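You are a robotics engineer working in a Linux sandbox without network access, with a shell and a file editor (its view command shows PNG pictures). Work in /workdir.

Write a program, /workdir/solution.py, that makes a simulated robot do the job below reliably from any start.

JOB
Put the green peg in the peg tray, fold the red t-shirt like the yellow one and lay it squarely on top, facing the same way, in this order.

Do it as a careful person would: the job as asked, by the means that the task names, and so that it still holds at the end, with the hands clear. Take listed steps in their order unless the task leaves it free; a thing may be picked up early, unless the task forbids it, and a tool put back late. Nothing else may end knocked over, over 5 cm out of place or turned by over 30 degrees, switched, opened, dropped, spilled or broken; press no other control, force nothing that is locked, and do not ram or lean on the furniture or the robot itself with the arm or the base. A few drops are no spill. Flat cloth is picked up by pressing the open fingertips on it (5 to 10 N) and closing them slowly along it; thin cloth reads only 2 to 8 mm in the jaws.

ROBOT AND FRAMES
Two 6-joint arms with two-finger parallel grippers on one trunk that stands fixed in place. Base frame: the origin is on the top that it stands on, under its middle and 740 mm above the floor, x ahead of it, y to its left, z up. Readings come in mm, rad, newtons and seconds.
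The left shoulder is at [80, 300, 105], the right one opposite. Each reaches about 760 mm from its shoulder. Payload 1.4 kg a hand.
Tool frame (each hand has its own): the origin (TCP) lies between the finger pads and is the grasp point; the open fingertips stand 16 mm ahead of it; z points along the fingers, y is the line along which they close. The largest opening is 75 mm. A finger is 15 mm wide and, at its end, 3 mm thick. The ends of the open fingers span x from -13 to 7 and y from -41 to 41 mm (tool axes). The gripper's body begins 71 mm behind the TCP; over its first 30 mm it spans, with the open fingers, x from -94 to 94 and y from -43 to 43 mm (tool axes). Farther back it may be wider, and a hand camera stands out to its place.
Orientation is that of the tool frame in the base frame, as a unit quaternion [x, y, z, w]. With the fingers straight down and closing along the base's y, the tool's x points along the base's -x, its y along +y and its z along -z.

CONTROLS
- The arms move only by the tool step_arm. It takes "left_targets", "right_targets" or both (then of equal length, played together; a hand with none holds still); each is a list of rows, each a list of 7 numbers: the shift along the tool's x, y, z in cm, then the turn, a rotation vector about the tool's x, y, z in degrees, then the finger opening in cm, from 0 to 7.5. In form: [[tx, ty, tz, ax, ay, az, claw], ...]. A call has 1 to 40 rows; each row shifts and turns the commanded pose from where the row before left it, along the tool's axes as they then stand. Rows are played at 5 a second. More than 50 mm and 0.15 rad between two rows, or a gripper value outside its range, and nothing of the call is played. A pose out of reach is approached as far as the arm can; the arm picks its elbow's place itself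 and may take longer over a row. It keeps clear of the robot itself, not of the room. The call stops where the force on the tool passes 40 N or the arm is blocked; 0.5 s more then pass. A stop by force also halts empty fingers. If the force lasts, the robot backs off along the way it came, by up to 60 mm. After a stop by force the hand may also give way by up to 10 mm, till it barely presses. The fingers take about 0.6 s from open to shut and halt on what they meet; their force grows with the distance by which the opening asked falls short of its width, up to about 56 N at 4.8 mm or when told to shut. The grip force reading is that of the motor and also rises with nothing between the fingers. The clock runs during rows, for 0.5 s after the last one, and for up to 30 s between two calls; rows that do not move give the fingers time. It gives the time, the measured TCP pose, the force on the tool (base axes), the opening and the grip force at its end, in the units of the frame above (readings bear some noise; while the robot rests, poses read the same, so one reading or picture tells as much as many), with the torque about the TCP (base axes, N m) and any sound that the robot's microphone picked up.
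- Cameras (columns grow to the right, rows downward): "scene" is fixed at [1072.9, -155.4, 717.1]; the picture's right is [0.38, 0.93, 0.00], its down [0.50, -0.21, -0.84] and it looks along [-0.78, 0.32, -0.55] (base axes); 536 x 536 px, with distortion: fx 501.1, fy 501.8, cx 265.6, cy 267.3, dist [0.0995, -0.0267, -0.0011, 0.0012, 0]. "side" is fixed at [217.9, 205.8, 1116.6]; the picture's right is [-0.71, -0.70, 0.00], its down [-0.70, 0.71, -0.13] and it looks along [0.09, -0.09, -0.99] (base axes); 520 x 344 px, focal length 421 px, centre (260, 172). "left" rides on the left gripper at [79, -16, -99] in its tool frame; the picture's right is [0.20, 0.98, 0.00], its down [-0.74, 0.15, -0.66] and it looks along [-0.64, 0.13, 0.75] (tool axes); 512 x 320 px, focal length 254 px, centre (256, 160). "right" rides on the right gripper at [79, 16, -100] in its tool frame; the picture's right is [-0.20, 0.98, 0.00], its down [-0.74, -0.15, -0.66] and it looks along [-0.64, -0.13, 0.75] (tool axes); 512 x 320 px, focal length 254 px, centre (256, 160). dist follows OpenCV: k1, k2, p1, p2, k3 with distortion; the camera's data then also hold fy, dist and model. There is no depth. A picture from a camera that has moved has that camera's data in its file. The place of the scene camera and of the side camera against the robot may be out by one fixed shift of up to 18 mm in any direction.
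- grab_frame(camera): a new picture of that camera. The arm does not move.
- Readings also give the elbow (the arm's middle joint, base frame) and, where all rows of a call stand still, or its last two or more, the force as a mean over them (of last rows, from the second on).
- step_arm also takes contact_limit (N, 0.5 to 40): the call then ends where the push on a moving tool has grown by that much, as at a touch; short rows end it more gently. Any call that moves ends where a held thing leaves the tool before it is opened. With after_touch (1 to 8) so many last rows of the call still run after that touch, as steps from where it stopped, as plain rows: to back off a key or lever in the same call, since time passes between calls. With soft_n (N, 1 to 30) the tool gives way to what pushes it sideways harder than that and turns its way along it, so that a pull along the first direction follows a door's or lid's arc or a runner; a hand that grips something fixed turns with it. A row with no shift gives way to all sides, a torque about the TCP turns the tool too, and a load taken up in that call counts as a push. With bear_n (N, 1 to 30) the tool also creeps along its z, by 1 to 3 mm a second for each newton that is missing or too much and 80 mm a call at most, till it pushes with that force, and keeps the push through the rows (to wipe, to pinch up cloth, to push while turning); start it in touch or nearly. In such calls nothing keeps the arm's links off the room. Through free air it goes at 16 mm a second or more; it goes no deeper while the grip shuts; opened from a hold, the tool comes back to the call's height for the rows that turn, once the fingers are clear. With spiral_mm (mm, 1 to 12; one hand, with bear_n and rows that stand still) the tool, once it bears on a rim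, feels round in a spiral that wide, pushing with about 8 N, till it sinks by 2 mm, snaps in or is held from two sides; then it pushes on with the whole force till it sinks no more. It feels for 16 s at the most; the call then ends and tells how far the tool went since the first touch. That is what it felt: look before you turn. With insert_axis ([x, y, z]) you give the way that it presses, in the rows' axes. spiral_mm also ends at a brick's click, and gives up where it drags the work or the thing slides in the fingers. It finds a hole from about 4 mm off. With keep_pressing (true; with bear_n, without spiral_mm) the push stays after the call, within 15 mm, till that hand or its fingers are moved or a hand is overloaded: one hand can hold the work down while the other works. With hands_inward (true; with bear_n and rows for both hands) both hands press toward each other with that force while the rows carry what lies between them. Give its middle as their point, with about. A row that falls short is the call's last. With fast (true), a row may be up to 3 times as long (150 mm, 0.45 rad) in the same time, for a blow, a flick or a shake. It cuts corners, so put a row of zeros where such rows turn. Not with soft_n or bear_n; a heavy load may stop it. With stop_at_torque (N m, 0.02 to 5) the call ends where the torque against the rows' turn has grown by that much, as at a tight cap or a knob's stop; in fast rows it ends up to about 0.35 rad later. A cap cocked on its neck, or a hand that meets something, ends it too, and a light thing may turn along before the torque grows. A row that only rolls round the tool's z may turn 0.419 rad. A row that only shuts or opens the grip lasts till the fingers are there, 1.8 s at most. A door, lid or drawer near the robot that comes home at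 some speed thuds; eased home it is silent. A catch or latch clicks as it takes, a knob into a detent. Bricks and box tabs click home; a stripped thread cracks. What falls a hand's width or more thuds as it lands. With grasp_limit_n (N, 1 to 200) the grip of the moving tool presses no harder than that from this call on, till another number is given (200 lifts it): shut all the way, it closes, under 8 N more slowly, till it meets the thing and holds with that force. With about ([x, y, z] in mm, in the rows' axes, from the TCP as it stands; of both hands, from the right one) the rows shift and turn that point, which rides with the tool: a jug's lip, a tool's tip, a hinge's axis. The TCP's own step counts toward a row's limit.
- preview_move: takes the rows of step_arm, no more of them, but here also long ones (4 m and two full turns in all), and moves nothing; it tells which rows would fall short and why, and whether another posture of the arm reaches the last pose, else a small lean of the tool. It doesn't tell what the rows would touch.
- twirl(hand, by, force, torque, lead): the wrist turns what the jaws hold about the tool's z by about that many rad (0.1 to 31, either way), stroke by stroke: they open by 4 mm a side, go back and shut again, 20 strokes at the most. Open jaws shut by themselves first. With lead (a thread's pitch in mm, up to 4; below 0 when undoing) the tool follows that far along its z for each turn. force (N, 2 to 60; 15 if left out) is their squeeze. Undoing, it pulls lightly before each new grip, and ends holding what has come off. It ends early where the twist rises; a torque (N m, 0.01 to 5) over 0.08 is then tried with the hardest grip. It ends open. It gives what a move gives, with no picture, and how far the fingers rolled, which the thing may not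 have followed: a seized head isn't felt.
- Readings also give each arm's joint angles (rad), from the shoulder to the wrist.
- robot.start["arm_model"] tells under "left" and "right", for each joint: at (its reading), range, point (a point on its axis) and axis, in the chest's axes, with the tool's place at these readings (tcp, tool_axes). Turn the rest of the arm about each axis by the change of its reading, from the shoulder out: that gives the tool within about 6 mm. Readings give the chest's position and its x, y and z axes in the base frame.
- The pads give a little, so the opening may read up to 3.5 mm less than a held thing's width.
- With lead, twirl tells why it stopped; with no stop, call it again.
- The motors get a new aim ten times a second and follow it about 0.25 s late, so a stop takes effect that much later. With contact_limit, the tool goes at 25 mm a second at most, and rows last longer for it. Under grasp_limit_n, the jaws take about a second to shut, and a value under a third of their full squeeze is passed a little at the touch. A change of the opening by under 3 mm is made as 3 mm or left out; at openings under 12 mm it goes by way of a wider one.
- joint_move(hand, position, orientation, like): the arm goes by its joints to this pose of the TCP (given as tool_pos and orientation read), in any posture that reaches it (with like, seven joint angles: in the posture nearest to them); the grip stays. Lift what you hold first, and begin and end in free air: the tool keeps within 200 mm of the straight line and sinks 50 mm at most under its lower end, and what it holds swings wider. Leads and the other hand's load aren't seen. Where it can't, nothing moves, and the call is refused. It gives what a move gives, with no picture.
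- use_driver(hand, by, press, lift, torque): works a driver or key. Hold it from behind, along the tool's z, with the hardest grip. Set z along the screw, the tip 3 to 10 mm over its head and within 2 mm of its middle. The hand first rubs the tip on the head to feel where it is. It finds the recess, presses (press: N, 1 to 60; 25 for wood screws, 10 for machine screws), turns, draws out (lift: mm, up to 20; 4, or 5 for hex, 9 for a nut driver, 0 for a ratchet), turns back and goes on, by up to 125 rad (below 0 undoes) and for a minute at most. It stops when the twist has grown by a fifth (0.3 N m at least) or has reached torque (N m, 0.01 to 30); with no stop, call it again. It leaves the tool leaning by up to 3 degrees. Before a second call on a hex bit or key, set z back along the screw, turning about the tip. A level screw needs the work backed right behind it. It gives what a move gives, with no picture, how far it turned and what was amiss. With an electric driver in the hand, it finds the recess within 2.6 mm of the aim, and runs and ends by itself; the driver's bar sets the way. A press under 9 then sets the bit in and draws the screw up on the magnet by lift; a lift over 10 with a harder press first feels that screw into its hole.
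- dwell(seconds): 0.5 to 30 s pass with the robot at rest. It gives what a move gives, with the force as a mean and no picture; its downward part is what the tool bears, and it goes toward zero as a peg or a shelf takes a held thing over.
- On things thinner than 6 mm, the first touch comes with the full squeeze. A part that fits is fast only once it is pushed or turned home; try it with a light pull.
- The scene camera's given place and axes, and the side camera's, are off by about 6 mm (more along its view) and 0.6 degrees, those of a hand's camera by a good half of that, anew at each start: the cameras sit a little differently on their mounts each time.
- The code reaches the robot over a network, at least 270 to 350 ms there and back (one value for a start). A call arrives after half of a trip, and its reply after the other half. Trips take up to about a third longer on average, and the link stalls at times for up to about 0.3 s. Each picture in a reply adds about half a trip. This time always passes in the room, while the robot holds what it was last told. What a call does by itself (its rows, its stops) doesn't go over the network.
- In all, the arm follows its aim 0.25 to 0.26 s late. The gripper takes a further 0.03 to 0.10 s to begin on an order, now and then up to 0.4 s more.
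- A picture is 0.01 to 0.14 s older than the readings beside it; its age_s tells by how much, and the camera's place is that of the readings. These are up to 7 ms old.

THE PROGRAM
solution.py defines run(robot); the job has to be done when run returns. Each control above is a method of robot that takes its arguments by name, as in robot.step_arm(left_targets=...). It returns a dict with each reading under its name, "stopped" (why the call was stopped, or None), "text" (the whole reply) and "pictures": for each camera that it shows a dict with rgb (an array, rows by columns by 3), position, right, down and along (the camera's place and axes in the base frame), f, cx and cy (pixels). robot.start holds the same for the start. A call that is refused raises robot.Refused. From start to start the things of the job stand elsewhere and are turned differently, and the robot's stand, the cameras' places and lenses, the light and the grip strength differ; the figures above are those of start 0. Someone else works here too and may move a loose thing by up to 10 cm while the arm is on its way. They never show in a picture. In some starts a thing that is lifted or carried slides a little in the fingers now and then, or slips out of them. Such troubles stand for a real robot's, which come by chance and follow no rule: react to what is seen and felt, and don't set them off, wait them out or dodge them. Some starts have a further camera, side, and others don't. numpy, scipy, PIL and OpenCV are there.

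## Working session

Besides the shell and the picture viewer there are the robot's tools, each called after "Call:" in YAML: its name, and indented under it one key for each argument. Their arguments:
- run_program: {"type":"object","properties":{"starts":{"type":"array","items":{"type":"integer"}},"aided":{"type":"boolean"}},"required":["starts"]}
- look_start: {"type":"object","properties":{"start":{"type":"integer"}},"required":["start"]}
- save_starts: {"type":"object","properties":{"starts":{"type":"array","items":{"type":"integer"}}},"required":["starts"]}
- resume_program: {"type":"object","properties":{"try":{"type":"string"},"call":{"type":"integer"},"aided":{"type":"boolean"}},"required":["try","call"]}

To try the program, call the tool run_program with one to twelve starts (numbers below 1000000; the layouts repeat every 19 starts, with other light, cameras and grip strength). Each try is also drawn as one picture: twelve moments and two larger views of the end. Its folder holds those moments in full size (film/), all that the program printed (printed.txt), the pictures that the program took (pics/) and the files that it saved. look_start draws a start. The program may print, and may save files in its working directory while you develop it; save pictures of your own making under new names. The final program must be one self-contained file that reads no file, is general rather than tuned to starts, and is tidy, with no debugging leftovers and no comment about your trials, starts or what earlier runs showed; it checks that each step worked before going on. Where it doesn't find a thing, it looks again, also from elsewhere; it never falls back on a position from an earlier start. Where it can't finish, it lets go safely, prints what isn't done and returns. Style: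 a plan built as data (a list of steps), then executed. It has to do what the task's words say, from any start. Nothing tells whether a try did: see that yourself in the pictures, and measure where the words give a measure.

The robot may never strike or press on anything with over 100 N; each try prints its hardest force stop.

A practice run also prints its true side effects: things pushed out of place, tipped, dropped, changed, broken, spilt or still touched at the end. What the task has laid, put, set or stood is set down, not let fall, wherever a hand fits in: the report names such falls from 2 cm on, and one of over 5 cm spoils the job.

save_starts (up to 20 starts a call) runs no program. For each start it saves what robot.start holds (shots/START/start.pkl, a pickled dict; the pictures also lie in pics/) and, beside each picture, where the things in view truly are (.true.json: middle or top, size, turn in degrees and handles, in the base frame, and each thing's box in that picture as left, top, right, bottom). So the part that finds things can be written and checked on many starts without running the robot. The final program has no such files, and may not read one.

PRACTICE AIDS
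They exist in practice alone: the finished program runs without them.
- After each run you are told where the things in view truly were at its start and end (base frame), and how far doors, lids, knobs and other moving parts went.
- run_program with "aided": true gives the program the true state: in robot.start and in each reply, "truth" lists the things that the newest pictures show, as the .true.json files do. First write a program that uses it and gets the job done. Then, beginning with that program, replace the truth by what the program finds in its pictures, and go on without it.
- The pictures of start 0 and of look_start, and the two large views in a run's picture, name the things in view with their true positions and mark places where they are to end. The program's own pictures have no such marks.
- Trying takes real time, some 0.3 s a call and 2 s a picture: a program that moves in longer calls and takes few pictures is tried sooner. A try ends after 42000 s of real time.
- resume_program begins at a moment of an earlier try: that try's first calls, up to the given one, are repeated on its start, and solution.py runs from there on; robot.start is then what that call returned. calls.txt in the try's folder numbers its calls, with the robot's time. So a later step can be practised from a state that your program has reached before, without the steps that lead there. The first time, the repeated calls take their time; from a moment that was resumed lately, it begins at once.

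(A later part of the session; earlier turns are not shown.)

View /workdir/dev/o.png

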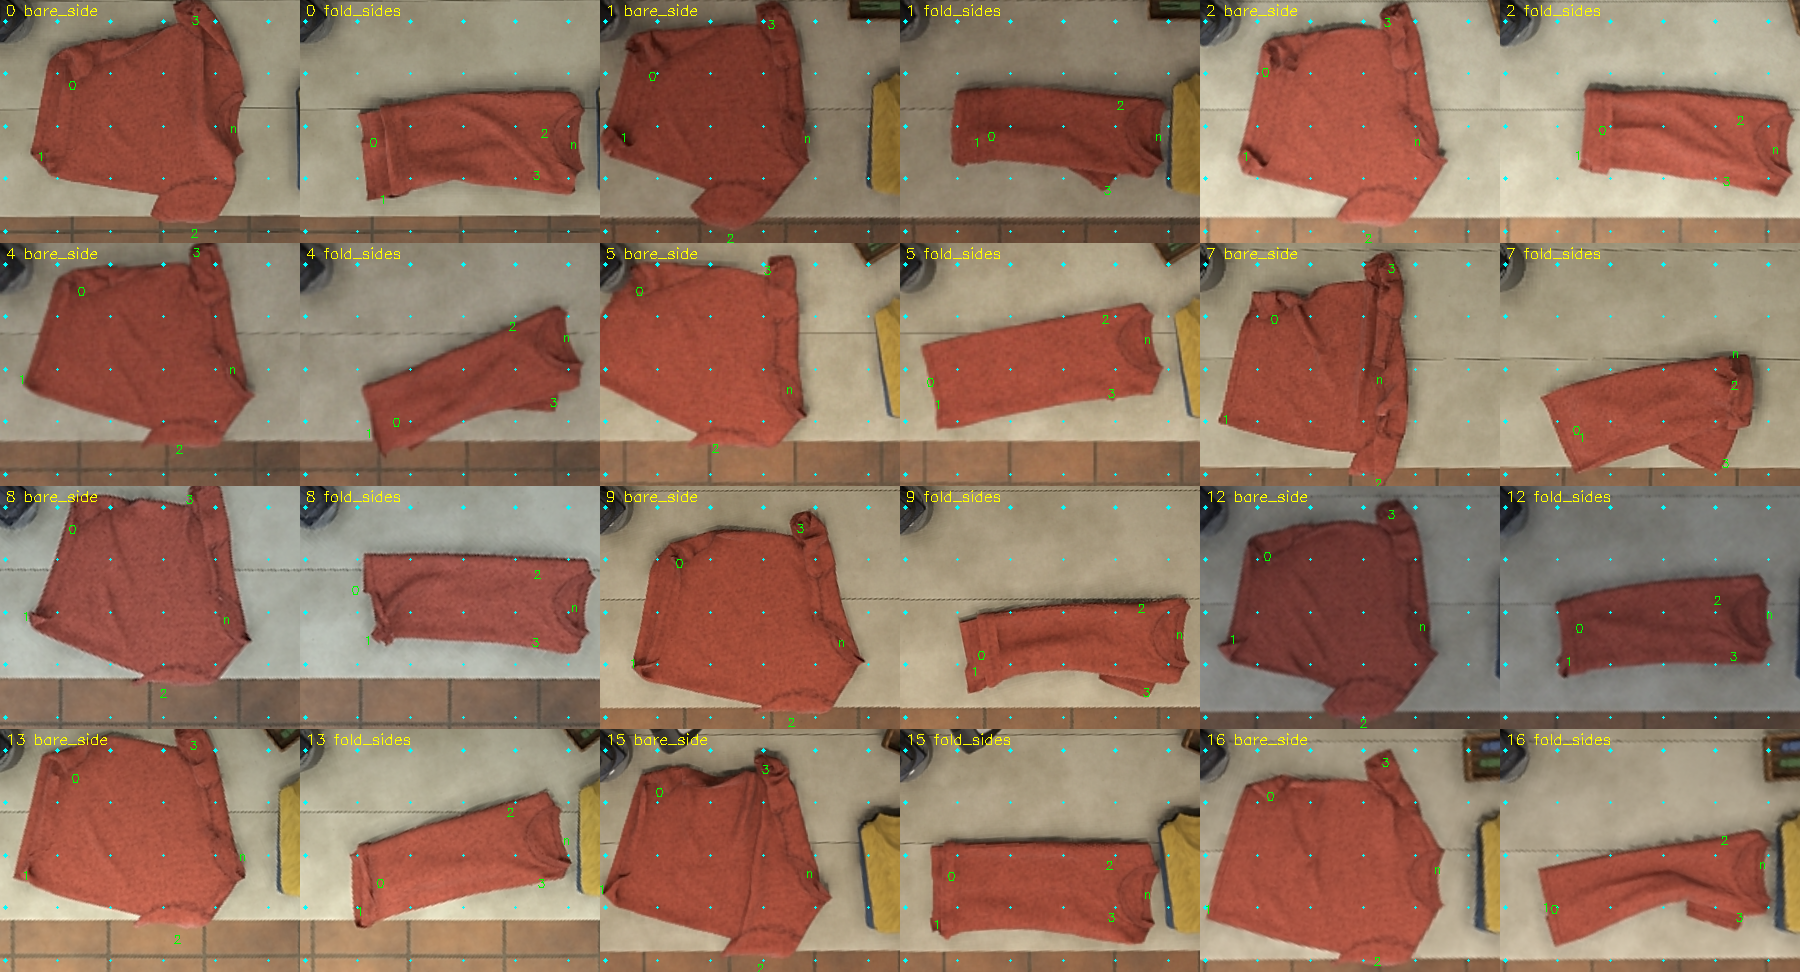

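```bash
cd /workdir; ls; ls src dev runs | head -150; wc -l src/*.py
```

```text
dev
pics
runs
shots
solution.py
src
start0
dev:
balls.pkl
base.py
chk1.py
col.pkl
col.py
e1.py
e2.py
e3.py
e4.py
ed.py
fake.py
fake2.py
fit2.py
fit3.py
fit4.py
fitcol.py
fitj.py
kin.py
last.py
m_scene_0.png
m_scene_1.png
m_scene_2.png
m_side_0.png
m_side_1.png
m_side_2.png
mk.sh
mont.py
mot0.py
o.png
o1.png
o2.png
o5.png
opt0.py
ortho.py
pinchstats.py
r10.py
r11.py
r12.py
r13.py
r14.py
r15.py
rep.py
show.py
src_011
src_012
src_013
src_014
t1.py
tips.py
tr.py
tr2.py
vt.py

runs:
002_start0
003_start0
003_start10
003_start3
003_start5
004_start0
004_start1
004_start10
004_start12
004_start13
004_start15
004_start16
004_start3
004_start4
004_start9
005_start0
005_start1
005_start10
005_start12
005_start13
005_start14
005_start16
005_start3
005_start9
006_start18
006_start2
006_start6
009_start0
009_start11
009_start12
009_start14
009_start2
009_start3
009_start4
009_start5
009_start6
009_start7
009_start8
009_start9
010_start0
010_start10
010_start12
010_start13
010_start15
010_start2
010_start3
010_start4
010_start5
010_start6
010_start8
010_start9
011_start0
011_start1
011_start10
011_start12
011_start13
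011_start14
011_start16
011_start18
011_start2
011_start4
011_start5
011_start9
012_start0
012_start1
012_start12
012_start13
012_start15
012_start16
012_start2
012_start4
012_start5
012_start7
012_start8
012_start9
013_start0
013_start1
013_start11
013_start12
013_start14
013_start2
013_start3
013_start4
013_start5
013_start7
013_start8
013_start9
014_start0
014_start1
014_start12
014_start13
014_start15
014_start16
014_start2
  192 src/1_kin.py
  162 src/2_arms.py
  195 src/3_see.py
  181 src/4_work.py
  248 src/5_job.py
   81 src/dbg.py
 1059 total
```

```bash
cd /workdir; cat src/5_job.py
```

```text
# ----------------------------------------------------------------------------------- the job

VAR = dict(bite=34, sweep=1.0, rise=0.2, lean=0.6, strip=0, length=201, line=90, side=46, apex=150, high=155, force=7, gap=7)

PEG_LENGTH, PILE_SIZE = 100.0, (226.0, 186.0)


def edge_pinch(edge, inward, opening=None):
    """A pinch with the outer finger just on the cloth's edge, which it sweeps to the inner one."""
    opening = opening or VAR["bite"]
    return Pinch(edge * FLAT + inward * (opening / 2 + 5) + edge[2] * UP, inward, opening, VAR["sweep"] * inward * opening / 2)


def held_point(pinch):
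    """The spot of the cloth that ends between the fingertips."""
    return pinch.point + pinch.closing * pinch.opening / 2


def pair(middle, angle, span):
    return {"left": middle + toward(angle) * span / 2, "right": middle - toward(angle) * span / 2}


def lifting(pinches, top, turn):
    """Stations from the pinches up to the places top, rising first."""
    stations = []
    for part, rise in ((0.0, 0.2), (0.1, 0.45), (0.3, 0.75), (0.6, 0.97)):
        start = {hand: pinch.point for hand, pinch in pinches.items()}
        lines = [places["left"] - places["right"] for places in (start, top)]
        middle = sum((1 - part) * start[hand] + part * top[hand] for hand in HANDS) / 2
        span = length(lines[0] * FLAT) + (length(lines[1] * FLAT) - length(lines[0] * FLAT)) * part
        places = pair(middle * FLAT, bearing(lines[0]) + turn * (part + rise) / 2, span)
        stations.append(Station({hand: places[hand] + rise * top[hand][2] * UP for hand in HANDS}, turn * (part + rise) / 2))
    return stations


class Job(Bench):
    def find_pile(self, colours=("yellow",), height=PILE_RIM):
        """The pile, with its angle toward the collar."""
        field = self.map(colours, height)
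        field[GRID[..., 1] > -20] = np.minimum(field[GRID[..., 1] > -20], 0)
        outlines = blobs(field, 6000)
        if not outlines:
            raise Setback("the pile is not in view")
        guess = Box(outlines[0].mean(0), math.pi / 2, PILE_SIZE)
        for step, reach in ((4, 70), (1, 8)):
            centre, angle, score = fit_shape(field, corners_of(PILE_SIZE), guess.centre,
                                             guess.angle + np.radians(step * np.arange(-7, 8)), reach, 200)
            guess = Box(centre * FLAT + PILE_TOP * UP, angle, PILE_SIZE)
        self.pile = guess
        self.arms.boxes = [self.tray, self.pile]
        self.room = (self.pile.centre + corners_of(self.pile.size) @ turned(self.pile.angle)[:, :2].T)[:, 0].min()

    def find_furniture(self):
        self.tray = self.find_box(TRAY_COLOURS, TRAY_TOP, ((125, 185), (65, 115)))
        self.find_pile()
        self.home = self.pile

    def put_peg(self):
        arms = self.arms
        self.look()
        self.find_furniture()
        peg = self.find_box(["green"], PEG_TOP - 4, ((75, 135), (8, 34)))
        posture, pinches = self.stance({"left": Pinch(peg.centre * FLAT + 4 * UP, left_of(toward(peg.angle)), 0)})
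        arms.travel(arms.shifted(posture, 62 * UP + 14 * left_of(pinches["left"].closing)), 70)
        seen = self.find_again(self.grab("left"), ["green"], peg._replace(size=(PEG_LENGTH, 18)))
        closing = left_of(toward(seen.angle))
        closing *= np.sign(closing @ pinches["left"].closing)
        posture = arms.through(posture, [{"left": gripping(seen.centre * FLAT + 4 * UP, closing)}])[0][0]
        self.settle(posture, 48)
        arms.move([Leg([arms.shifted(posture, 6 * UP)], 48, 14), Leg([posture], 48, 8), Leg([posture], 0)], grasp_limit_n=25)
        if not 11 < arms.opening("left") < 22:
            raise Setback("the peg is not between the fingers")
        miss = (seen.centre - peg.centre) * FLAT
        self.offset += miss

        tray = self.tray._replace(centre=self.tray.centre + miss)
        posture, pinches = self.stance({"left": Pinch(tray.centre * FLAT + 10 * UP, left_of(toward(tray.angle)), 0)})
        arms.travel(arms.shifted(posture, 95 * UP + 25 * left_of(pinches["left"].closing) - 60 * pinches["left"].closing), 0)
        view = self.grab("left")
        tray = self.find_again(view, TRAY_COLOURS[:2], tray)
        closing = left_of(toward(tray.angle))
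        closing *= np.sign(closing @ pinches["left"].closing)
        other = GRID[(view.map(["blue"], 18) > 0) & (np.linalg.norm(GRID - tray.centre * FLAT, axis=2) < 70)]
        aside = -13 * np.sign((other.mean(0) - tray.centre) @ closing) if len(other) > 30 else 0
        tip, axes = arms.pose("left")
        ahead = (GRID[view.map(["green"], tip[2] + 10) > 0] - tip) @ left_of(closing)
        slid = np.clip(np.percentile(ahead, 99.5) - PEG_LENGTH / 2, -30, 30) if len(ahead) > 20 else 0
        place = tray.centre * FLAT + aside * closing - slid * left_of(closing) + 10 * UP
        posture = arms.through(posture, [{"left": gripping(place, closing)}])[0][0]
        arms.move([Leg([arms.shifted(posture, 60 * UP)], 0, 25)])
        self.settle(arms.shifted(posture, 8 * UP), 0)
        arms.move([Leg([arms.shifted(posture, 6 * UP)], 0, 14), Leg([posture], 0, 8), Leg([posture], 27),
                   Leg([arms.shifted(posture, 50 * UP)], 27, 20)], grasp_limit_n=200)
        self.look()
        self.find_furniture()

    def open_heap(self):
        outline = self.cloth(14)
        gaps = np.linalg.norm(outline[::2, None] - outline[::2], axis=2)
        ends = sorted(outline[::2][list(np.unravel_index(gaps.argmax(), gaps.shape))], key=lambda end: end @ at(1, 1))
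        ends = [farthest(outline, end - other) for end, other in (ends, ends[::-1])]
        line = unit(ends[1] - ends[0])
        pinches = {"right": Pinch(ends[0] + 15 * line + UP, line, 55), "left": Pinch(ends[1] - 19 * line + UP, left_of(line), 55)}
        span, middle, edge = gaps.max() + 22, np.clip(self.room - 280, 200, 230), self.edge
        last = min(edge + 305, -50)
        way = [(edge - 75, 315, 0), (edge - 75, 185, 0), (edge - 20, 75, 0), (edge + 80, 38, 0), (edge + 180, 36, 0.04),
               (last - 37, 30, 0.14), (last, 10, 0.2)]
        stations = [Station(pair(at(middle, inward, up), angle, span - 2 * index), angle - bearing(line))
                    for index, (inward, up, angle) in enumerate(way)]
        self.carry(pinches, [Leg(lifting(pinches, stations[0].places, -bearing(line)) + stations, 0)], opening=50, height=14)
        self.look()

    def bare_side(self):
        outline, edge = self.cloth(), self.edge
        sleeve = farthest(outline[outline[:, 0] > outline[:, 0].mean()], at(0.5, 1))
        hem = farthest(outline[outline[:, 1] < edge + 180], at(1, -0.35))
        line = unit(sleeve - hem)
        hem = hem + line * max(0, edge + 10 - hem[1]) / line[1]
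        pinches = {"right": edge_pinch(hem + 20 * left_of(line) + 3 * UP, line, 46),
                   "left": Pinch(sleeve + 20 * inward_at(outline, sleeve) + 2 * UP, left_of(line), 46)}
        span = length(held_point(pinches["right"]) - pinches["left"].point) - 5
        rise, last, start = VAR["rise"] * span, min(edge + 305, -45), np.clip(self.room - 400, 100, 140)
        way = [(edge - 70, 310, 0, rise), (edge - 70, 180, 0, rise), (edge - 25, 70, 0.45 * rise, 0.8 * rise),
               (edge + 70, 38, 0.85 * rise, 0.45 * rise), (edge + 190, 36, rise, 15), (last - 35, 30, rise, 5), (last, 10, rise, 0)]
        stations = []
        for inward, up, ahead, above in way:
            ahead = min(ahead, 0.5 * start - 72 - inward)
            along = math.sqrt(span ** 2 - ahead ** 2 - above ** 2)
            stations.append(Station({"right": at(start, inward, up), "left": at(start + along, inward + ahead, up + above)},
                                    math.atan2(ahead, along) - bearing(line)))
        self.carry(pinches, [Leg(lifting(pinches, stations[0].places, -bearing(line)) + stations, 0)], opening=46)
        self.look()

    def fold_in_half(self):
        outline, edge = self.cloth(), self.edge
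        corner = farthest(outline, at(-1, -0.8))
        along_seam = line_through(stretch(outline, corner, -40, -190))[1]
        hem, along_hem = line_through(stretch(outline, corner, 40, 190))
        up = unit(along_seam - left_of(along_hem))
        middle, across = hem + VAR["length"] * up, left_of(up)
        points = {hand: crossing(outline, middle, side * across) - 22 * side * across for hand, side in (("left", 1), ("right", -1))}
        points["right"] += across * max(0, edge + 26 - points["right"][1])
        points["left"] = points["right"] + across * min(250, length(points["left"] - points["right"]))
        pinches = {hand: Pinch(point + 3 * UP, up, 42) for hand, point in points.items()}
        span, start = length(points["left"] - points["right"]) + 2, sum(points.values()) / 2
        end = at(100, min(-104 - span / 2, edge + 165))
        top = end + 210 * ALONG
        stations = [Station(pair((1 - part) * start + part * top + height * UP, bearing(across) - part * bearing(up), span),
                            -part * bearing(up), hinge=across) for part, height in ((0, 50), (0.05, 120), (0.3, 200), (0.7, 250), (1, 245))]
        way = [(215, 212, 0.4), (185, 190, 0.8), (135, 152, 1), (75, 100, 1), (28, 45, 1), (0, 20, 1)]
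        laying = [Station(pair(end + ahead * ALONG + height * UP, math.pi / 2, span), -bearing(up), -UP + lean * VAR["lean"] * ALONG, across)
                  for ahead, height, lean in way]
        self.take(pinches, [Leg(stations + laying, 0)])
        self.lead([Leg(stations, 0, 40)])
        self.lead([Leg(laying, 0, 32)])
        self.release(laying[-1], -26 * ALONG, 30)
        self.look()

    def stroke(self, start, end, opening, force=0.0, pointing=-UP):
        """Slide the left fingertips from start to end, pressing down with force or else just clear of the table."""
        arms, way = self.arms, unit(end - start)
        closing = left_of(way if opening else unit(((start + end) / 2 - FOOT["left"]) * FLAT))
        posture, pinches = self.stance({"left": Pinch(start, closing, opening, pointing=pointing)})
        arms.travel(arms.shifted(posture, 45 * UP), opening)
        arms.move([Leg([arms.shifted(posture, 14 * UP)], opening, 16), Leg([posture], opening, 7),
                   Leg([pressing(posture, force or 4)], opening, 9)])
        rise = 0 if force else arms.pose("left")[0][2] + VAR["gap"]
        goals = [{"left": gripping(start + part * (end - start) + rise * UP, pinches["left"].closing, pointing)} for part in np.linspace(0, 1, 6)]
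        postures = arms.through(posture, goals)[0]
        aims = [pressing(one, force) for one in postures]
        arms.move([Leg(aims[:1], opening, 9), Leg(aims[1:], opening, 14)], most=2 * WATCHED_ROWS)
        arms.move([Leg([arms.shifted(arms.posture(["left"]), 25 * UP - 8 * way * (force == 0))], opening, 14),
                   Leg([arms.raised(postures[-1], 130)], opening)])

    def slide_pile(self, goal):
        way = unit(goal - self.pile.centre)
        self.stroke(self.pile.centre + 20 * way, goal + (20 + 2.5 * VAR["force"]) * way, 0, VAR["force"])
        self.look()
        self.find_pile()

    def make_room(self):
        if self.room < 450:
            self.slide_pile(self.pile.centre + (520 - self.room) * ALONG)

    def fetch_pile(self):
        self.slide_pile(at(np.clip(np.percentile(self.cloth()[:, 0], 97) + 112, 395, 430), self.edge + 160, PILE_TOP))

    def lay_on_pile(self):
        outline, pile = self.cloth(8), self.pile
        neck = self.find_neck()
        fold, side = line_through(stretch(outline, crossing(outline, neck, -ALONG), -80, 80))
        up = -left_of(side)
        foot = fold + side * ((neck - fold) @ side + VAR["line"])
        points = {hand: foot + ahead * up for hand, ahead in (("right", 17), ("left", 161))}
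        line, span = unit(points["left"] - points["right"]), length(points["left"] - points["right"])
        pinches = {hand: Pinch(point + 4 * UP, left_of(line), VAR["side"]) for hand, point in points.items()}
        collar = toward(pile.angle)
        across, turn = -left_of(collar), pile.angle - bearing(line)
        centre = pile.centre + collar * (span / 2 + 17 - 109)

        def station(beyond, height, lean=0.0):
            return Station(pair(centre + beyond * across + height * UP, pile.angle, span + 2), turn, -UP + lean * VAR["lean"] * across, line)

        laying = ([(-110, 330), (-60, 290), (15, 218), (70, 205), (VAR["apex"] - 13, 178), (VAR["apex"], VAR["high"])],
                  [(89, 150, 0.4), (29, 95, 1), (-4, 50, 1), (-48, 40, 1), (-76, 24, 1)])
        inward, outward = ([station(*one) for one in part] for part in laying)
        start, top = sum(points.values()) / 2, sum(inward[0].places.values()) / 2
        lift = [Station(pair((1 - part) * start + part * top * FLAT - back * side + rise * top[2] * UP, bearing(line) + swing * turn, span + 2), swing * turn, hinge=line)
                for part, back, rise, swing in ((0, 5, 0.15, 0), (0, 25, 0.4, 0), (0.1, 60, 0.7, 0.05), (0.4, 50, 0.95, 0.35), (0.7, 25, 1, 0.7))]
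        route = [Leg(lift + inward[:1], 0, 40), Leg(inward[1:], 0, 30), Leg(outward, 0, 28)]

        posture, self.pinches = self.stance(pinches, route)
        here = dict(self.misses)
        self.misses = {hand: np.zeros(3) for hand in HANDS}
        ending = self.arms.through(posture, [{hand: goal_at(one, hand, pinch, 0) for hand, pinch in self.pinches.items()}
                                             for leg in route for one in leg.postures])[0][-1]
        self.line_up(self.arms.shifted(ending, -12 * UP), 0, PILE_RIM, "yellow")
        there, self.misses = self.misses, here
        self.arms.park()
        self.take(pinches, route, 6)
        self.lead([Leg(lift[:3], 0, 40)])
        self.misses = there
        self.lead([Leg(lift[3:] + inward[:1], 0, 40)])
        self.grab("scene")
        self.lead(route[1:2])
        self.grab("scene")
        self.grab("side")
        self.lead(route[2:])
        self.grab("scene")
        self.release(outward[-1], -26 * across, 32)
        self.look()

    def return_pile(self):
        for _ in range(3):
            pile, rest = self.pile, (self.home.centre - self.pile.centre) * FLAT
            if length(rest) < 18:
                break
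            way = unit(rest)
            self.arms.boxes = [self.tray]
            start = pile.centre * FLAT - 130 * way
            self.stroke(start, start + (min(length(rest), 200) + 37) * way, 72, 0, -UP + 0.4 * way)
            self.look()
            self.find_pile(("yellow", "red", "blue"), 40)


PLAN = [Job.put_peg, Job.make_room, Job.open_heap, Job.bare_side, Job.fold_in_half, Job.fetch_pile, Job.lay_on_pile, Job.return_pile]
```

```bash
cd /workdir; cat src/1_kin.py src/2_arms.py
```

```text
"""Put the green peg in its tray, then fold the red t-shirt and lay it on the pile.

Lengths are in mm.  All places are in the table's frame: the base frame turned so that ALONG runs
along the table's front edge, toward the pile, and INWARD away from that edge.  A hand's place is
that of its fingertips.
"""
import itertools
import math
import re
from collections import namedtuple

import cv2
import numpy as np
from scipy import ndimage
from scipy.spatial.transform import Rotation

# ---------------------------------------------------------------------------------- geometry

ALONG, INWARD, UP = np.eye(3)
FLAT = np.array([1.0, 1.0, 0.0])


def at(x, y, z=0.0):
    return np.array([x, y, z], float)


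def length(vector):
    return float(np.linalg.norm(vector))


def unit(vector):
    return vector / max(length(vector), 1e-9)


def toward(angle):
    return at(math.cos(angle), math.sin(angle))


def bearing(vector):
    return math.atan2(vector[1], vector[0])


def left_of(vector):
    return at(-vector[1], vector[0])


def turned(angle):
    return np.column_stack([toward(angle), left_of(toward(angle)), UP])


def wrapped(angle, period=2 * math.pi):
    return (angle + period / 2) % period - period / 2


# -------------------------------------------------------------------------------- kinematics

HANDS = ("left", "right")
MOUNT_ANGLE = math.pi / 4
TO_TABLE = turned(-MOUNT_ANGLE)
FOOT = {"left": TO_TABLE @ at(60, 300), "right": TO_TABLE @ at(60, -300)}
POLE = unit(TO_TABLE @ at(-0.28, 0, 1))
TIP = at(-3, 0, 16)
SHOULDER_OUT, SHOULDER_UP, UPPER_ARM, FOREARM, FOREARM_BEND = 20.0, 105.0, 264.0, 252.2, 0.2402
WRIST, HAND, CRANK = 74.0, 166.3 + TIP[2], 44.0 + TIP[0]
LOW = np.array([-2.5 - MOUNT_ANGLE, -1.53, 0.30, -1.535, -1.535, -2.059])
HIGH = np.array([2.5 - MOUNT_ANGLE, 2.05, 3.05, 1.535, 1.535, 2.059])
PARKED = {"left": np.array([0.55, -0.55, 1.9, 1.0, 0, 0]), "right": np.array([-1.45, -0.45, 1.8, 1.0, 0, 0])}

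# Balls that cover a hand (tool axes) and, after them, the links behind it.
HAND_BALLS = np.array([[79, 0, -99], [30, 0, -120], [-44, 0, -105], [-70, 0, -88], [-20, 0, -45], [-44, 0, -166]]) - TIP
RADII = np.array([24, 18, 50, 40, 28, 45, 40, 48, 40, 42, 45, 55, 45.0])


def chain(hand, joints):
    """Fingertip places, tool axes and covering balls for rows of (pan, shoulder, elbow, pitch, yaw, roll)."""
    pan, lift, bend, pitch, yaw, roll = np.atleast_2d(joints).T[:, :, None]
    out, side = np.cos(pan) * ALONG + np.sin(pan) * INWARD, np.cos(pan) * INWARD - np.sin(pan) * ALONG

    def ray(angle):
        return np.sin(angle) * out + np.cos(angle) * UP

    shoulder = FOOT[hand] + SHOULDER_UP * UP + SHOULDER_OUT * out
    elbow = shoulder + UPPER_ARM * ray(lift)
    wrist = elbow + FOREARM * ray(lift + bend - FOREARM_BEND)
    link, belly = ray(lift + bend + pitch), ray(lift + bend + pitch + math.pi / 2)
    knuckle = wrist + WRIST * link
    z, flank = np.cos(yaw) * link + np.sin(yaw) * side, np.cos(yaw) * side - np.sin(yaw) * link
    x, y = np.cos(roll) * belly + np.sin(roll) * flank, np.cos(roll) * flank - np.sin(roll) * belly
    tips, axes = knuckle + HAND * z + CRANK * x, np.stack([x, y, z], 2)
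    links = [knuckle - 55 * belly, wrist, wrist - 35 * belly, (2 * wrist + elbow) / 3, (wrist + 2 * elbow) / 3,
             elbow, (elbow + shoulder) / 2]
    balls = np.concatenate([tips[:, None] + np.einsum("nij,kj->nki", axes, HAND_BALLS), np.stack(links, 1)], 1)
    return tips, axes, balls


def pose_of(hand, joints):
    tips, axes, _ = chain(hand, joints)
    return tips[0], axes[0]


def reach_with(hand, tip, wrists):
    """Joints that bring the fingertips to tip with each row of (slope, yaw, roll), and the spans they need."""
    slope, yaw, roll = wrists.T
    ahead = WRIST + HAND * np.cos(yaw) - CRANK * np.sin(roll) * np.sin(yaw)
    aside = HAND * np.sin(yaw) + CRANK * np.sin(roll) * np.cos(yaw)
    offset = (tip - FOOT[hand]) * FLAT
    swing = np.arcsin(np.clip(aside / max(length(offset), 1.0), -0.99, 0.99))
    out = length(offset) * np.cos(swing) - SHOULDER_OUT - ahead * np.sin(slope) - CRANK * np.cos(roll) * np.cos(slope)
    up = tip[2] - SHOULDER_UP - ahead * np.cos(slope) + CRANK * np.cos(roll) * np.sin(slope)
    span = np.hypot(out, up)
    cosine = np.clip((span ** 2 - UPPER_ARM ** 2 - FOREARM ** 2) / (2 * UPPER_ARM * FOREARM), -0.999, 0.9999)
    bend = np.arccos(cosine) + FOREARM_BEND
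    lift = np.arctan2(out, up) - np.arctan2(FOREARM * np.sqrt(1 - cosine ** 2), UPPER_ARM + FOREARM * cosine)
    return np.stack([bearing(offset) - swing, lift, bend, slope - lift - bend, yaw, roll], 1), span


def joints_for(hand, tip, axes):
    x, _, z = axes.T
    out = unit((tip - HAND * z - CRANK * x - FOOT[hand]) * FLAT)
    slope = wrapped(math.atan2(z @ out, z[2]) - 2.5) + 2.5
    belly = math.cos(slope) * out - math.sin(slope) * UP
    yaw = math.asin(np.clip(z @ left_of(out), -1, 1))
    roll = math.atan2(x @ np.cross(z, belly), x @ belly)
    return reach_with(hand, tip, np.array([[slope, yaw, roll]]))[0][0]


# A hand's goal: where its fingertips go, and wishes (line in the tool, its direction, weight) for its attitude.
Goal = namedtuple("Goal", "tip wishes")
CLOSING, FINGERS = np.eye(3)[1:]


def gripping(tip, closing, pointing=-UP):
    """The goal with the fingers pointing that way and both fingertips level on the line of closing."""
    return Goal(tip, [(CLOSING, closing, at(4, 4, 30)), (FINGERS, unit(pointing), 2.0)])


def strain(hand, goal, wrists, boxes):
    """How far each candidate wrist misses the wishes, the joint ranges and the room it needs; and its balls."""
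    joints, span = reach_with(hand, goal.tip, wrists)
    _, axes, balls = chain(hand, joints)
    near = balls[:, :9]
    terms = [weight * (axes @ line - direction) for line, direction, weight in goal.wishes]
    terms.append(0.6 * np.maximum(0, span - 498)[:, None])
    terms.append(60 * np.maximum(0, np.maximum(LOW + 0.1 - joints, joints - HIGH + 0.1)))
    girth = np.interp(balls[:, :, 2], (130, 190), (78, 62))
    overlaps = [RADII + 5 - balls[:, :, 2], RADII + girth - np.linalg.norm(np.cross(balls, POLE), axis=2)]
    for other, foot in FOOT.items():
        count, room = (6, 80) if other == hand else (9, 70)
        overlaps.append(RADII[:count] + room - np.linalg.norm((balls[:, :count] - foot) * FLAT, axis=2))
    for box in boxes:
        outside = np.abs((near - box.centre * FLAT) @ turned(box.angle)) - at(*np.divide(box.size, 2), box.centre[2])
        overlaps.append(RADII[:9] + 5 - np.linalg.norm(np.maximum(0, outside), axis=2))
    return np.concatenate(terms + [0.3 * np.maximum(0, overlap) for overlap in overlaps], 1), balls


def solve(goals, start, boxes, idle=None, keep=0.25):
    """The posture near start that best meets the hands' goals, and its remaining strain."""
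    first = np.concatenate([[start[hand][1:4].sum(), *start[hand][4:]] for hand in goals])
    count = len(first)
    resting = [chain(hand, joints)[2] for hand, joints in (idle or {}).items()]

    def residuals(wrists):
        terms, bodies = [keep * (wrists - first)], list(resting)
        for index, (hand, goal) in enumerate(goals.items()):
            term, balls = strain(hand, goal, wrists[:, 3 * index:3 * index + 3], boxes)
            terms.append(term)
            bodies.append(balls)
        if len(bodies) == 2:
            gaps = np.linalg.norm(bodies[0][:, :, None] - bodies[1][:, None], axis=3) - RADII[:, None] - RADII
            terms.append(0.15 * np.maximum(0, 35 - gaps).reshape(len(wrists), -1))
        return np.concatenate(terms, 1)

    wrists, probes = first, np.vstack([np.zeros(count), 1e-5 * np.eye(count)])
    for _ in range(30):
        rows = residuals(wrists + probes)
        slopes = (rows[1:] - rows[0]) / 1e-5
        step = -np.linalg.solve(slopes @ slopes.T + 0.3 * np.eye(count), slopes @ rows[0])
        trials = wrists + np.outer([0, 1, 0.5, 0.25, 0.1, 0.03], step * min(1, 0.5 / (np.abs(step).max() + 1e-9)))
        costs = (residuals(trials) ** 2).sum(1)
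        wrists = trials[costs.argmin()]
        if costs.min() > costs[0] - 1e-3:
            break
    posture = {hand: reach_with(hand, goal.tip, wrists[None, 3 * index:3 * index + 3])[0][0]
               for index, (hand, goal) in enumerate(goals.items())}
    return posture, float((residuals(wrists[None])[0, count:] ** 2).sum())


def solve_afresh(hand, goal, boxes):
    """One arm's best joints for a goal, from whichever way round the wrist gets there."""
    slope = 2.9 - max(0.0, goal.tip[2] - 100) / 250
    seeds = reach_with(hand, goal.tip, np.array([[slope, 0, roll] for roll in (-1.4, 0, 1.4)]))[0]
    return min((solve({hand: goal}, {hand: seed}, boxes, keep=0.02) for seed in seeds), key=lambda found: found[1])


# ------------------------------------------------------------------------------------ motion

FRICTION = np.radians([0.45, 0.8, 0.9, 2.2, 2.0, 1.3])
SAG = np.radians([0, 0.3, -0.2, 0.6, 0, 0])
STIFFNESS = 1000.0 * np.array([80, 80, 80, 10, 10, 10])
FULL_STEP, FULL_TURN, MOST_ROWS, WATCHED_ROWS = 46.0, 0.14, 40, 14
CLEAR_HEIGHT, HOLDING = 115.0, 0.7

# A stretch of motion: postures to pass, the finger opening at its end, and the longest step of a row.
Leg = namedtuple("Leg", "postures opening step rows", defaults=(FULL_STEP, 1))


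class Setback(Exception):
    """A step did not go as planned; the scene has to be looked at again."""


def pressing(posture, force):
    """The aim at which the soft joints make the fingertips bear straight down with force."""
    aims = {}
    for hand, joints in posture.items():
        heights = chain(hand, joints + np.vstack([np.zeros(6), 1e-4 * np.eye(6)]))[0][:, 2]
        aims[hand] = joints - force * (heights[1:] - heights[0]) / 1e-4 / STIFFNESS
    return aims


def paced(aims, leg):
    """Poses along the joint aims, for each hand, spaced evenly and no farther apart than the leg allows."""
    knots = np.arange(len(aims))
    fine = np.linspace(0, knots[-1], 16 * knots[-1] + 1)

    def between(hand, places):
        joints = np.array([aim[hand] for aim in aims])
        return chain(hand, np.stack([np.interp(places, knots, column) for column in joints.T], 1))[:2]

    effort = np.full(len(fine) - 1, 1e-6)
    for hand in aims[0]:
        tips, axes = between(hand, fine)
        turns = np.arccos(np.clip((np.einsum("nij,nij->n", axes[1:], axes[:-1]) - 1) / 2, -1, 1))
        shifts = np.linalg.norm(np.diff(tips, axis=0), axis=1)
        effort = np.maximum(effort, np.maximum(shifts / leg.step, turns / (FULL_TURN * max(1, leg.step / FULL_STEP))))
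    total = np.concatenate([[0], np.cumsum(effort)])
    marks = np.linspace(0, total[-1], max(math.ceil(total[-1]), leg.rows) + 1)[1:]
    return {hand: list(zip(*between(hand, np.interp(marks, total, fine)))) for hand in aims[0]}


def rejoining(pose, step):
    """Two steps that lead from a pose to one of a path."""
    turn = Rotation.from_matrix(pose[1].T @ step[1]).as_rotvec()
    return [(pose[0] + part * (step[0] - pose[0]), pose[1] @ Rotation.from_rotvec(part * turn).as_matrix(), step[2])
            for part in (1 / 3, 2 / 3)]


class Arms:
    """Plans and plays the arms' moves, aiming each joint ahead by what its friction holds back."""

    def __init__(self, robot):
        self.robot, self.reading, self.boxes = robot, robot.start, []
        self.aim = {hand: self.pose(hand) for hand in HANDS}
        self.claw = {hand: min(75.0, self.opening(hand)) for hand in HANDS}
        self.lead = {hand: np.array([FRICTION - SAG, -FRICTION - SAG]) for hand in HANDS}

    def pose(self, hand):
        axes = TO_TABLE @ Rotation.from_quat(self.reading[hand + "_orientation"]).as_matrix()
        return TO_TABLE @ self.reading[hand + "_tool_pos"] + axes @ TIP, axes

    def opening(self, hand):
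        return self.reading[hand + "_opening"]

    def posture(self, hands=HANDS):
        return {hand: joints_for(hand, *self.pose(hand)) for hand in hands}

    def through(self, posture, stations, idle=None):
        """The postures that meet each station's goals in turn, from posture on, and their mean strain."""
        if idle is None:
            idle = self.posture([hand for hand in HANDS if hand not in posture])
        postures, total = [], 0.0
        for goals in stations:
            posture, cost = solve(goals, posture, self.boxes, idle)
            postures.append(posture)
            total += cost
        return postures, total / len(stations)

    def shifted(self, posture, shift):
        """The posture with the fingertips moved by shift (one for all, or one a hand) in the same attitude."""
        goals = {}
        for hand, joints in posture.items():
            tip, axes = pose_of(hand, joints)
            goals[hand] = Goal(tip + (shift[hand] if isinstance(shift, dict) else shift),
                               [(CLOSING, axes[:, 1], at(8, 8, 30)), (FINGERS, axes[:, 2], 4.0)])
        return self.through(posture, [goals])[0][0]

    def raised(self, posture, height=CLEAR_HEIGHT):
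        return self.shifted(posture, {hand: UP * max(0.0, height - pose_of(hand, joints)[0][2])
                                      for hand, joints in posture.items()})

    def travel(self, posture, opening):
        """Go to posture from above, over everything on the table."""
        way = [self.raised(self.posture(posture)), self.raised(posture), self.shifted(posture, 12 * UP)]
        self.move([Leg(way[:1], None), Leg(way[1:], opening), Leg([posture], opening, 12)], learn=True)

    def park(self):
        if any(np.abs(joints - PARKED[hand]).max() > 0.15 for hand, joints in self.posture().items()):
            self.move([Leg([self.raised(self.posture()), PARKED], None)])

    def move(self, legs, learn=False, **options):
        """Play the legs; with learn, note how far the joints trail their aims at the end."""
        hands = list(legs[0].postures[0])
        posture = self.posture(hands)
        aims = [{hand: joints_for(hand, *self.aim[hand]) for hand in hands}]
        lead = {hand: aims[0][hand] - posture[hand] for hand in hands}
        run_up = {hand: np.zeros(6) for hand in hands}
        claw, paths = dict(self.claw), {hand: [] for hand in hands}
        for leg in legs:
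            aims = aims[-1:]
            for following in leg.postures:
                for hand in hands:
                    change = following[hand] - posture[hand]
                    run_up[hand] = change + np.where(change * run_up[hand] >= 0, run_up[hand], 0)
                    lead[hand] = np.select([change > 0.002, change < -0.002], self.lead[hand], lead[hand])
                posture = following
                aims.append({hand: np.clip(posture[hand] + lead[hand], LOW + 0.01, HIGH - 0.01) for hand in hands})
            for hand, poses in paced(aims, leg).items():
                openings = np.linspace(claw[hand], claw[hand] if leg.opening is None else leg.opening, len(poses) + 1)
                paths[hand] += [(*pose, opening) for pose, opening in zip(poses, openings[1:])]
                claw[hand] = openings[-1]
        self.play(paths, fast=any(leg.step > FULL_STEP for leg in legs), **options)
        for hand, joints in self.posture(hands if learn else []).items():
            for known, moved in zip(self.lead[hand], (run_up[hand] > 0.03, run_up[hand] < -0.03)):
                known[moved] += 0.6 * np.clip(aims[-1][hand] - joints - known, -FRICTION, FRICTION)[moved]

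    def rows(self, hand, path):
        rows = []
        for tip, axes, opening in path:
            last_tip, last_axes = self.aim[hand]
            shift = last_axes.T @ (tip - axes @ TIP - last_tip) + TIP
            turn = Rotation.from_matrix(last_axes.T @ axes).as_rotvec(degrees=True)
            rows.append([*(shift / 10).tolist(), *turn.tolist(), float(opening) / 10])
            self.aim[hand], self.claw[hand] = (tip, axes), opening
        return rows

    def play(self, paths, most=MOST_ROWS, **options):
        """Play each hand's poses in calls of at most so many rows; a thing that only shifts in the fingers does not end them."""
        while any(paths.values()):
            count = max(map(len, paths.values()))
            done = math.ceil(count / math.ceil(count / most))
            rows = {hand + "_targets": self.rows(hand, path[:done]) for hand, path in paths.items()}
            try:
                self.reading = self.robot.step_arm(**rows, **options)
            except self.robot.Refused as refusal:
                self.reading = dict(self.robot.dwell(seconds=0.5), stopped=str(refusal))
            stopped = self.reading["stopped"]
            if stopped or "out of reach" in self.reading["text"]:
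                self.aim.update({hand: self.pose(hand) for hand in paths})
                shifted = re.search(r"row (\d+).*left the tool", stopped or "")
                if not shifted or min(map(self.opening, paths)) < HOLDING:
                    raise Setback(stopped or "a pose was out of reach")
                done = int(shifted[1]) - 1
            paths = {hand: path[done:] for hand, path in paths.items()}
            if stopped:
                paths = {hand: rejoining(self.aim[hand], path[0]) + path for hand, path in paths.items()}
```

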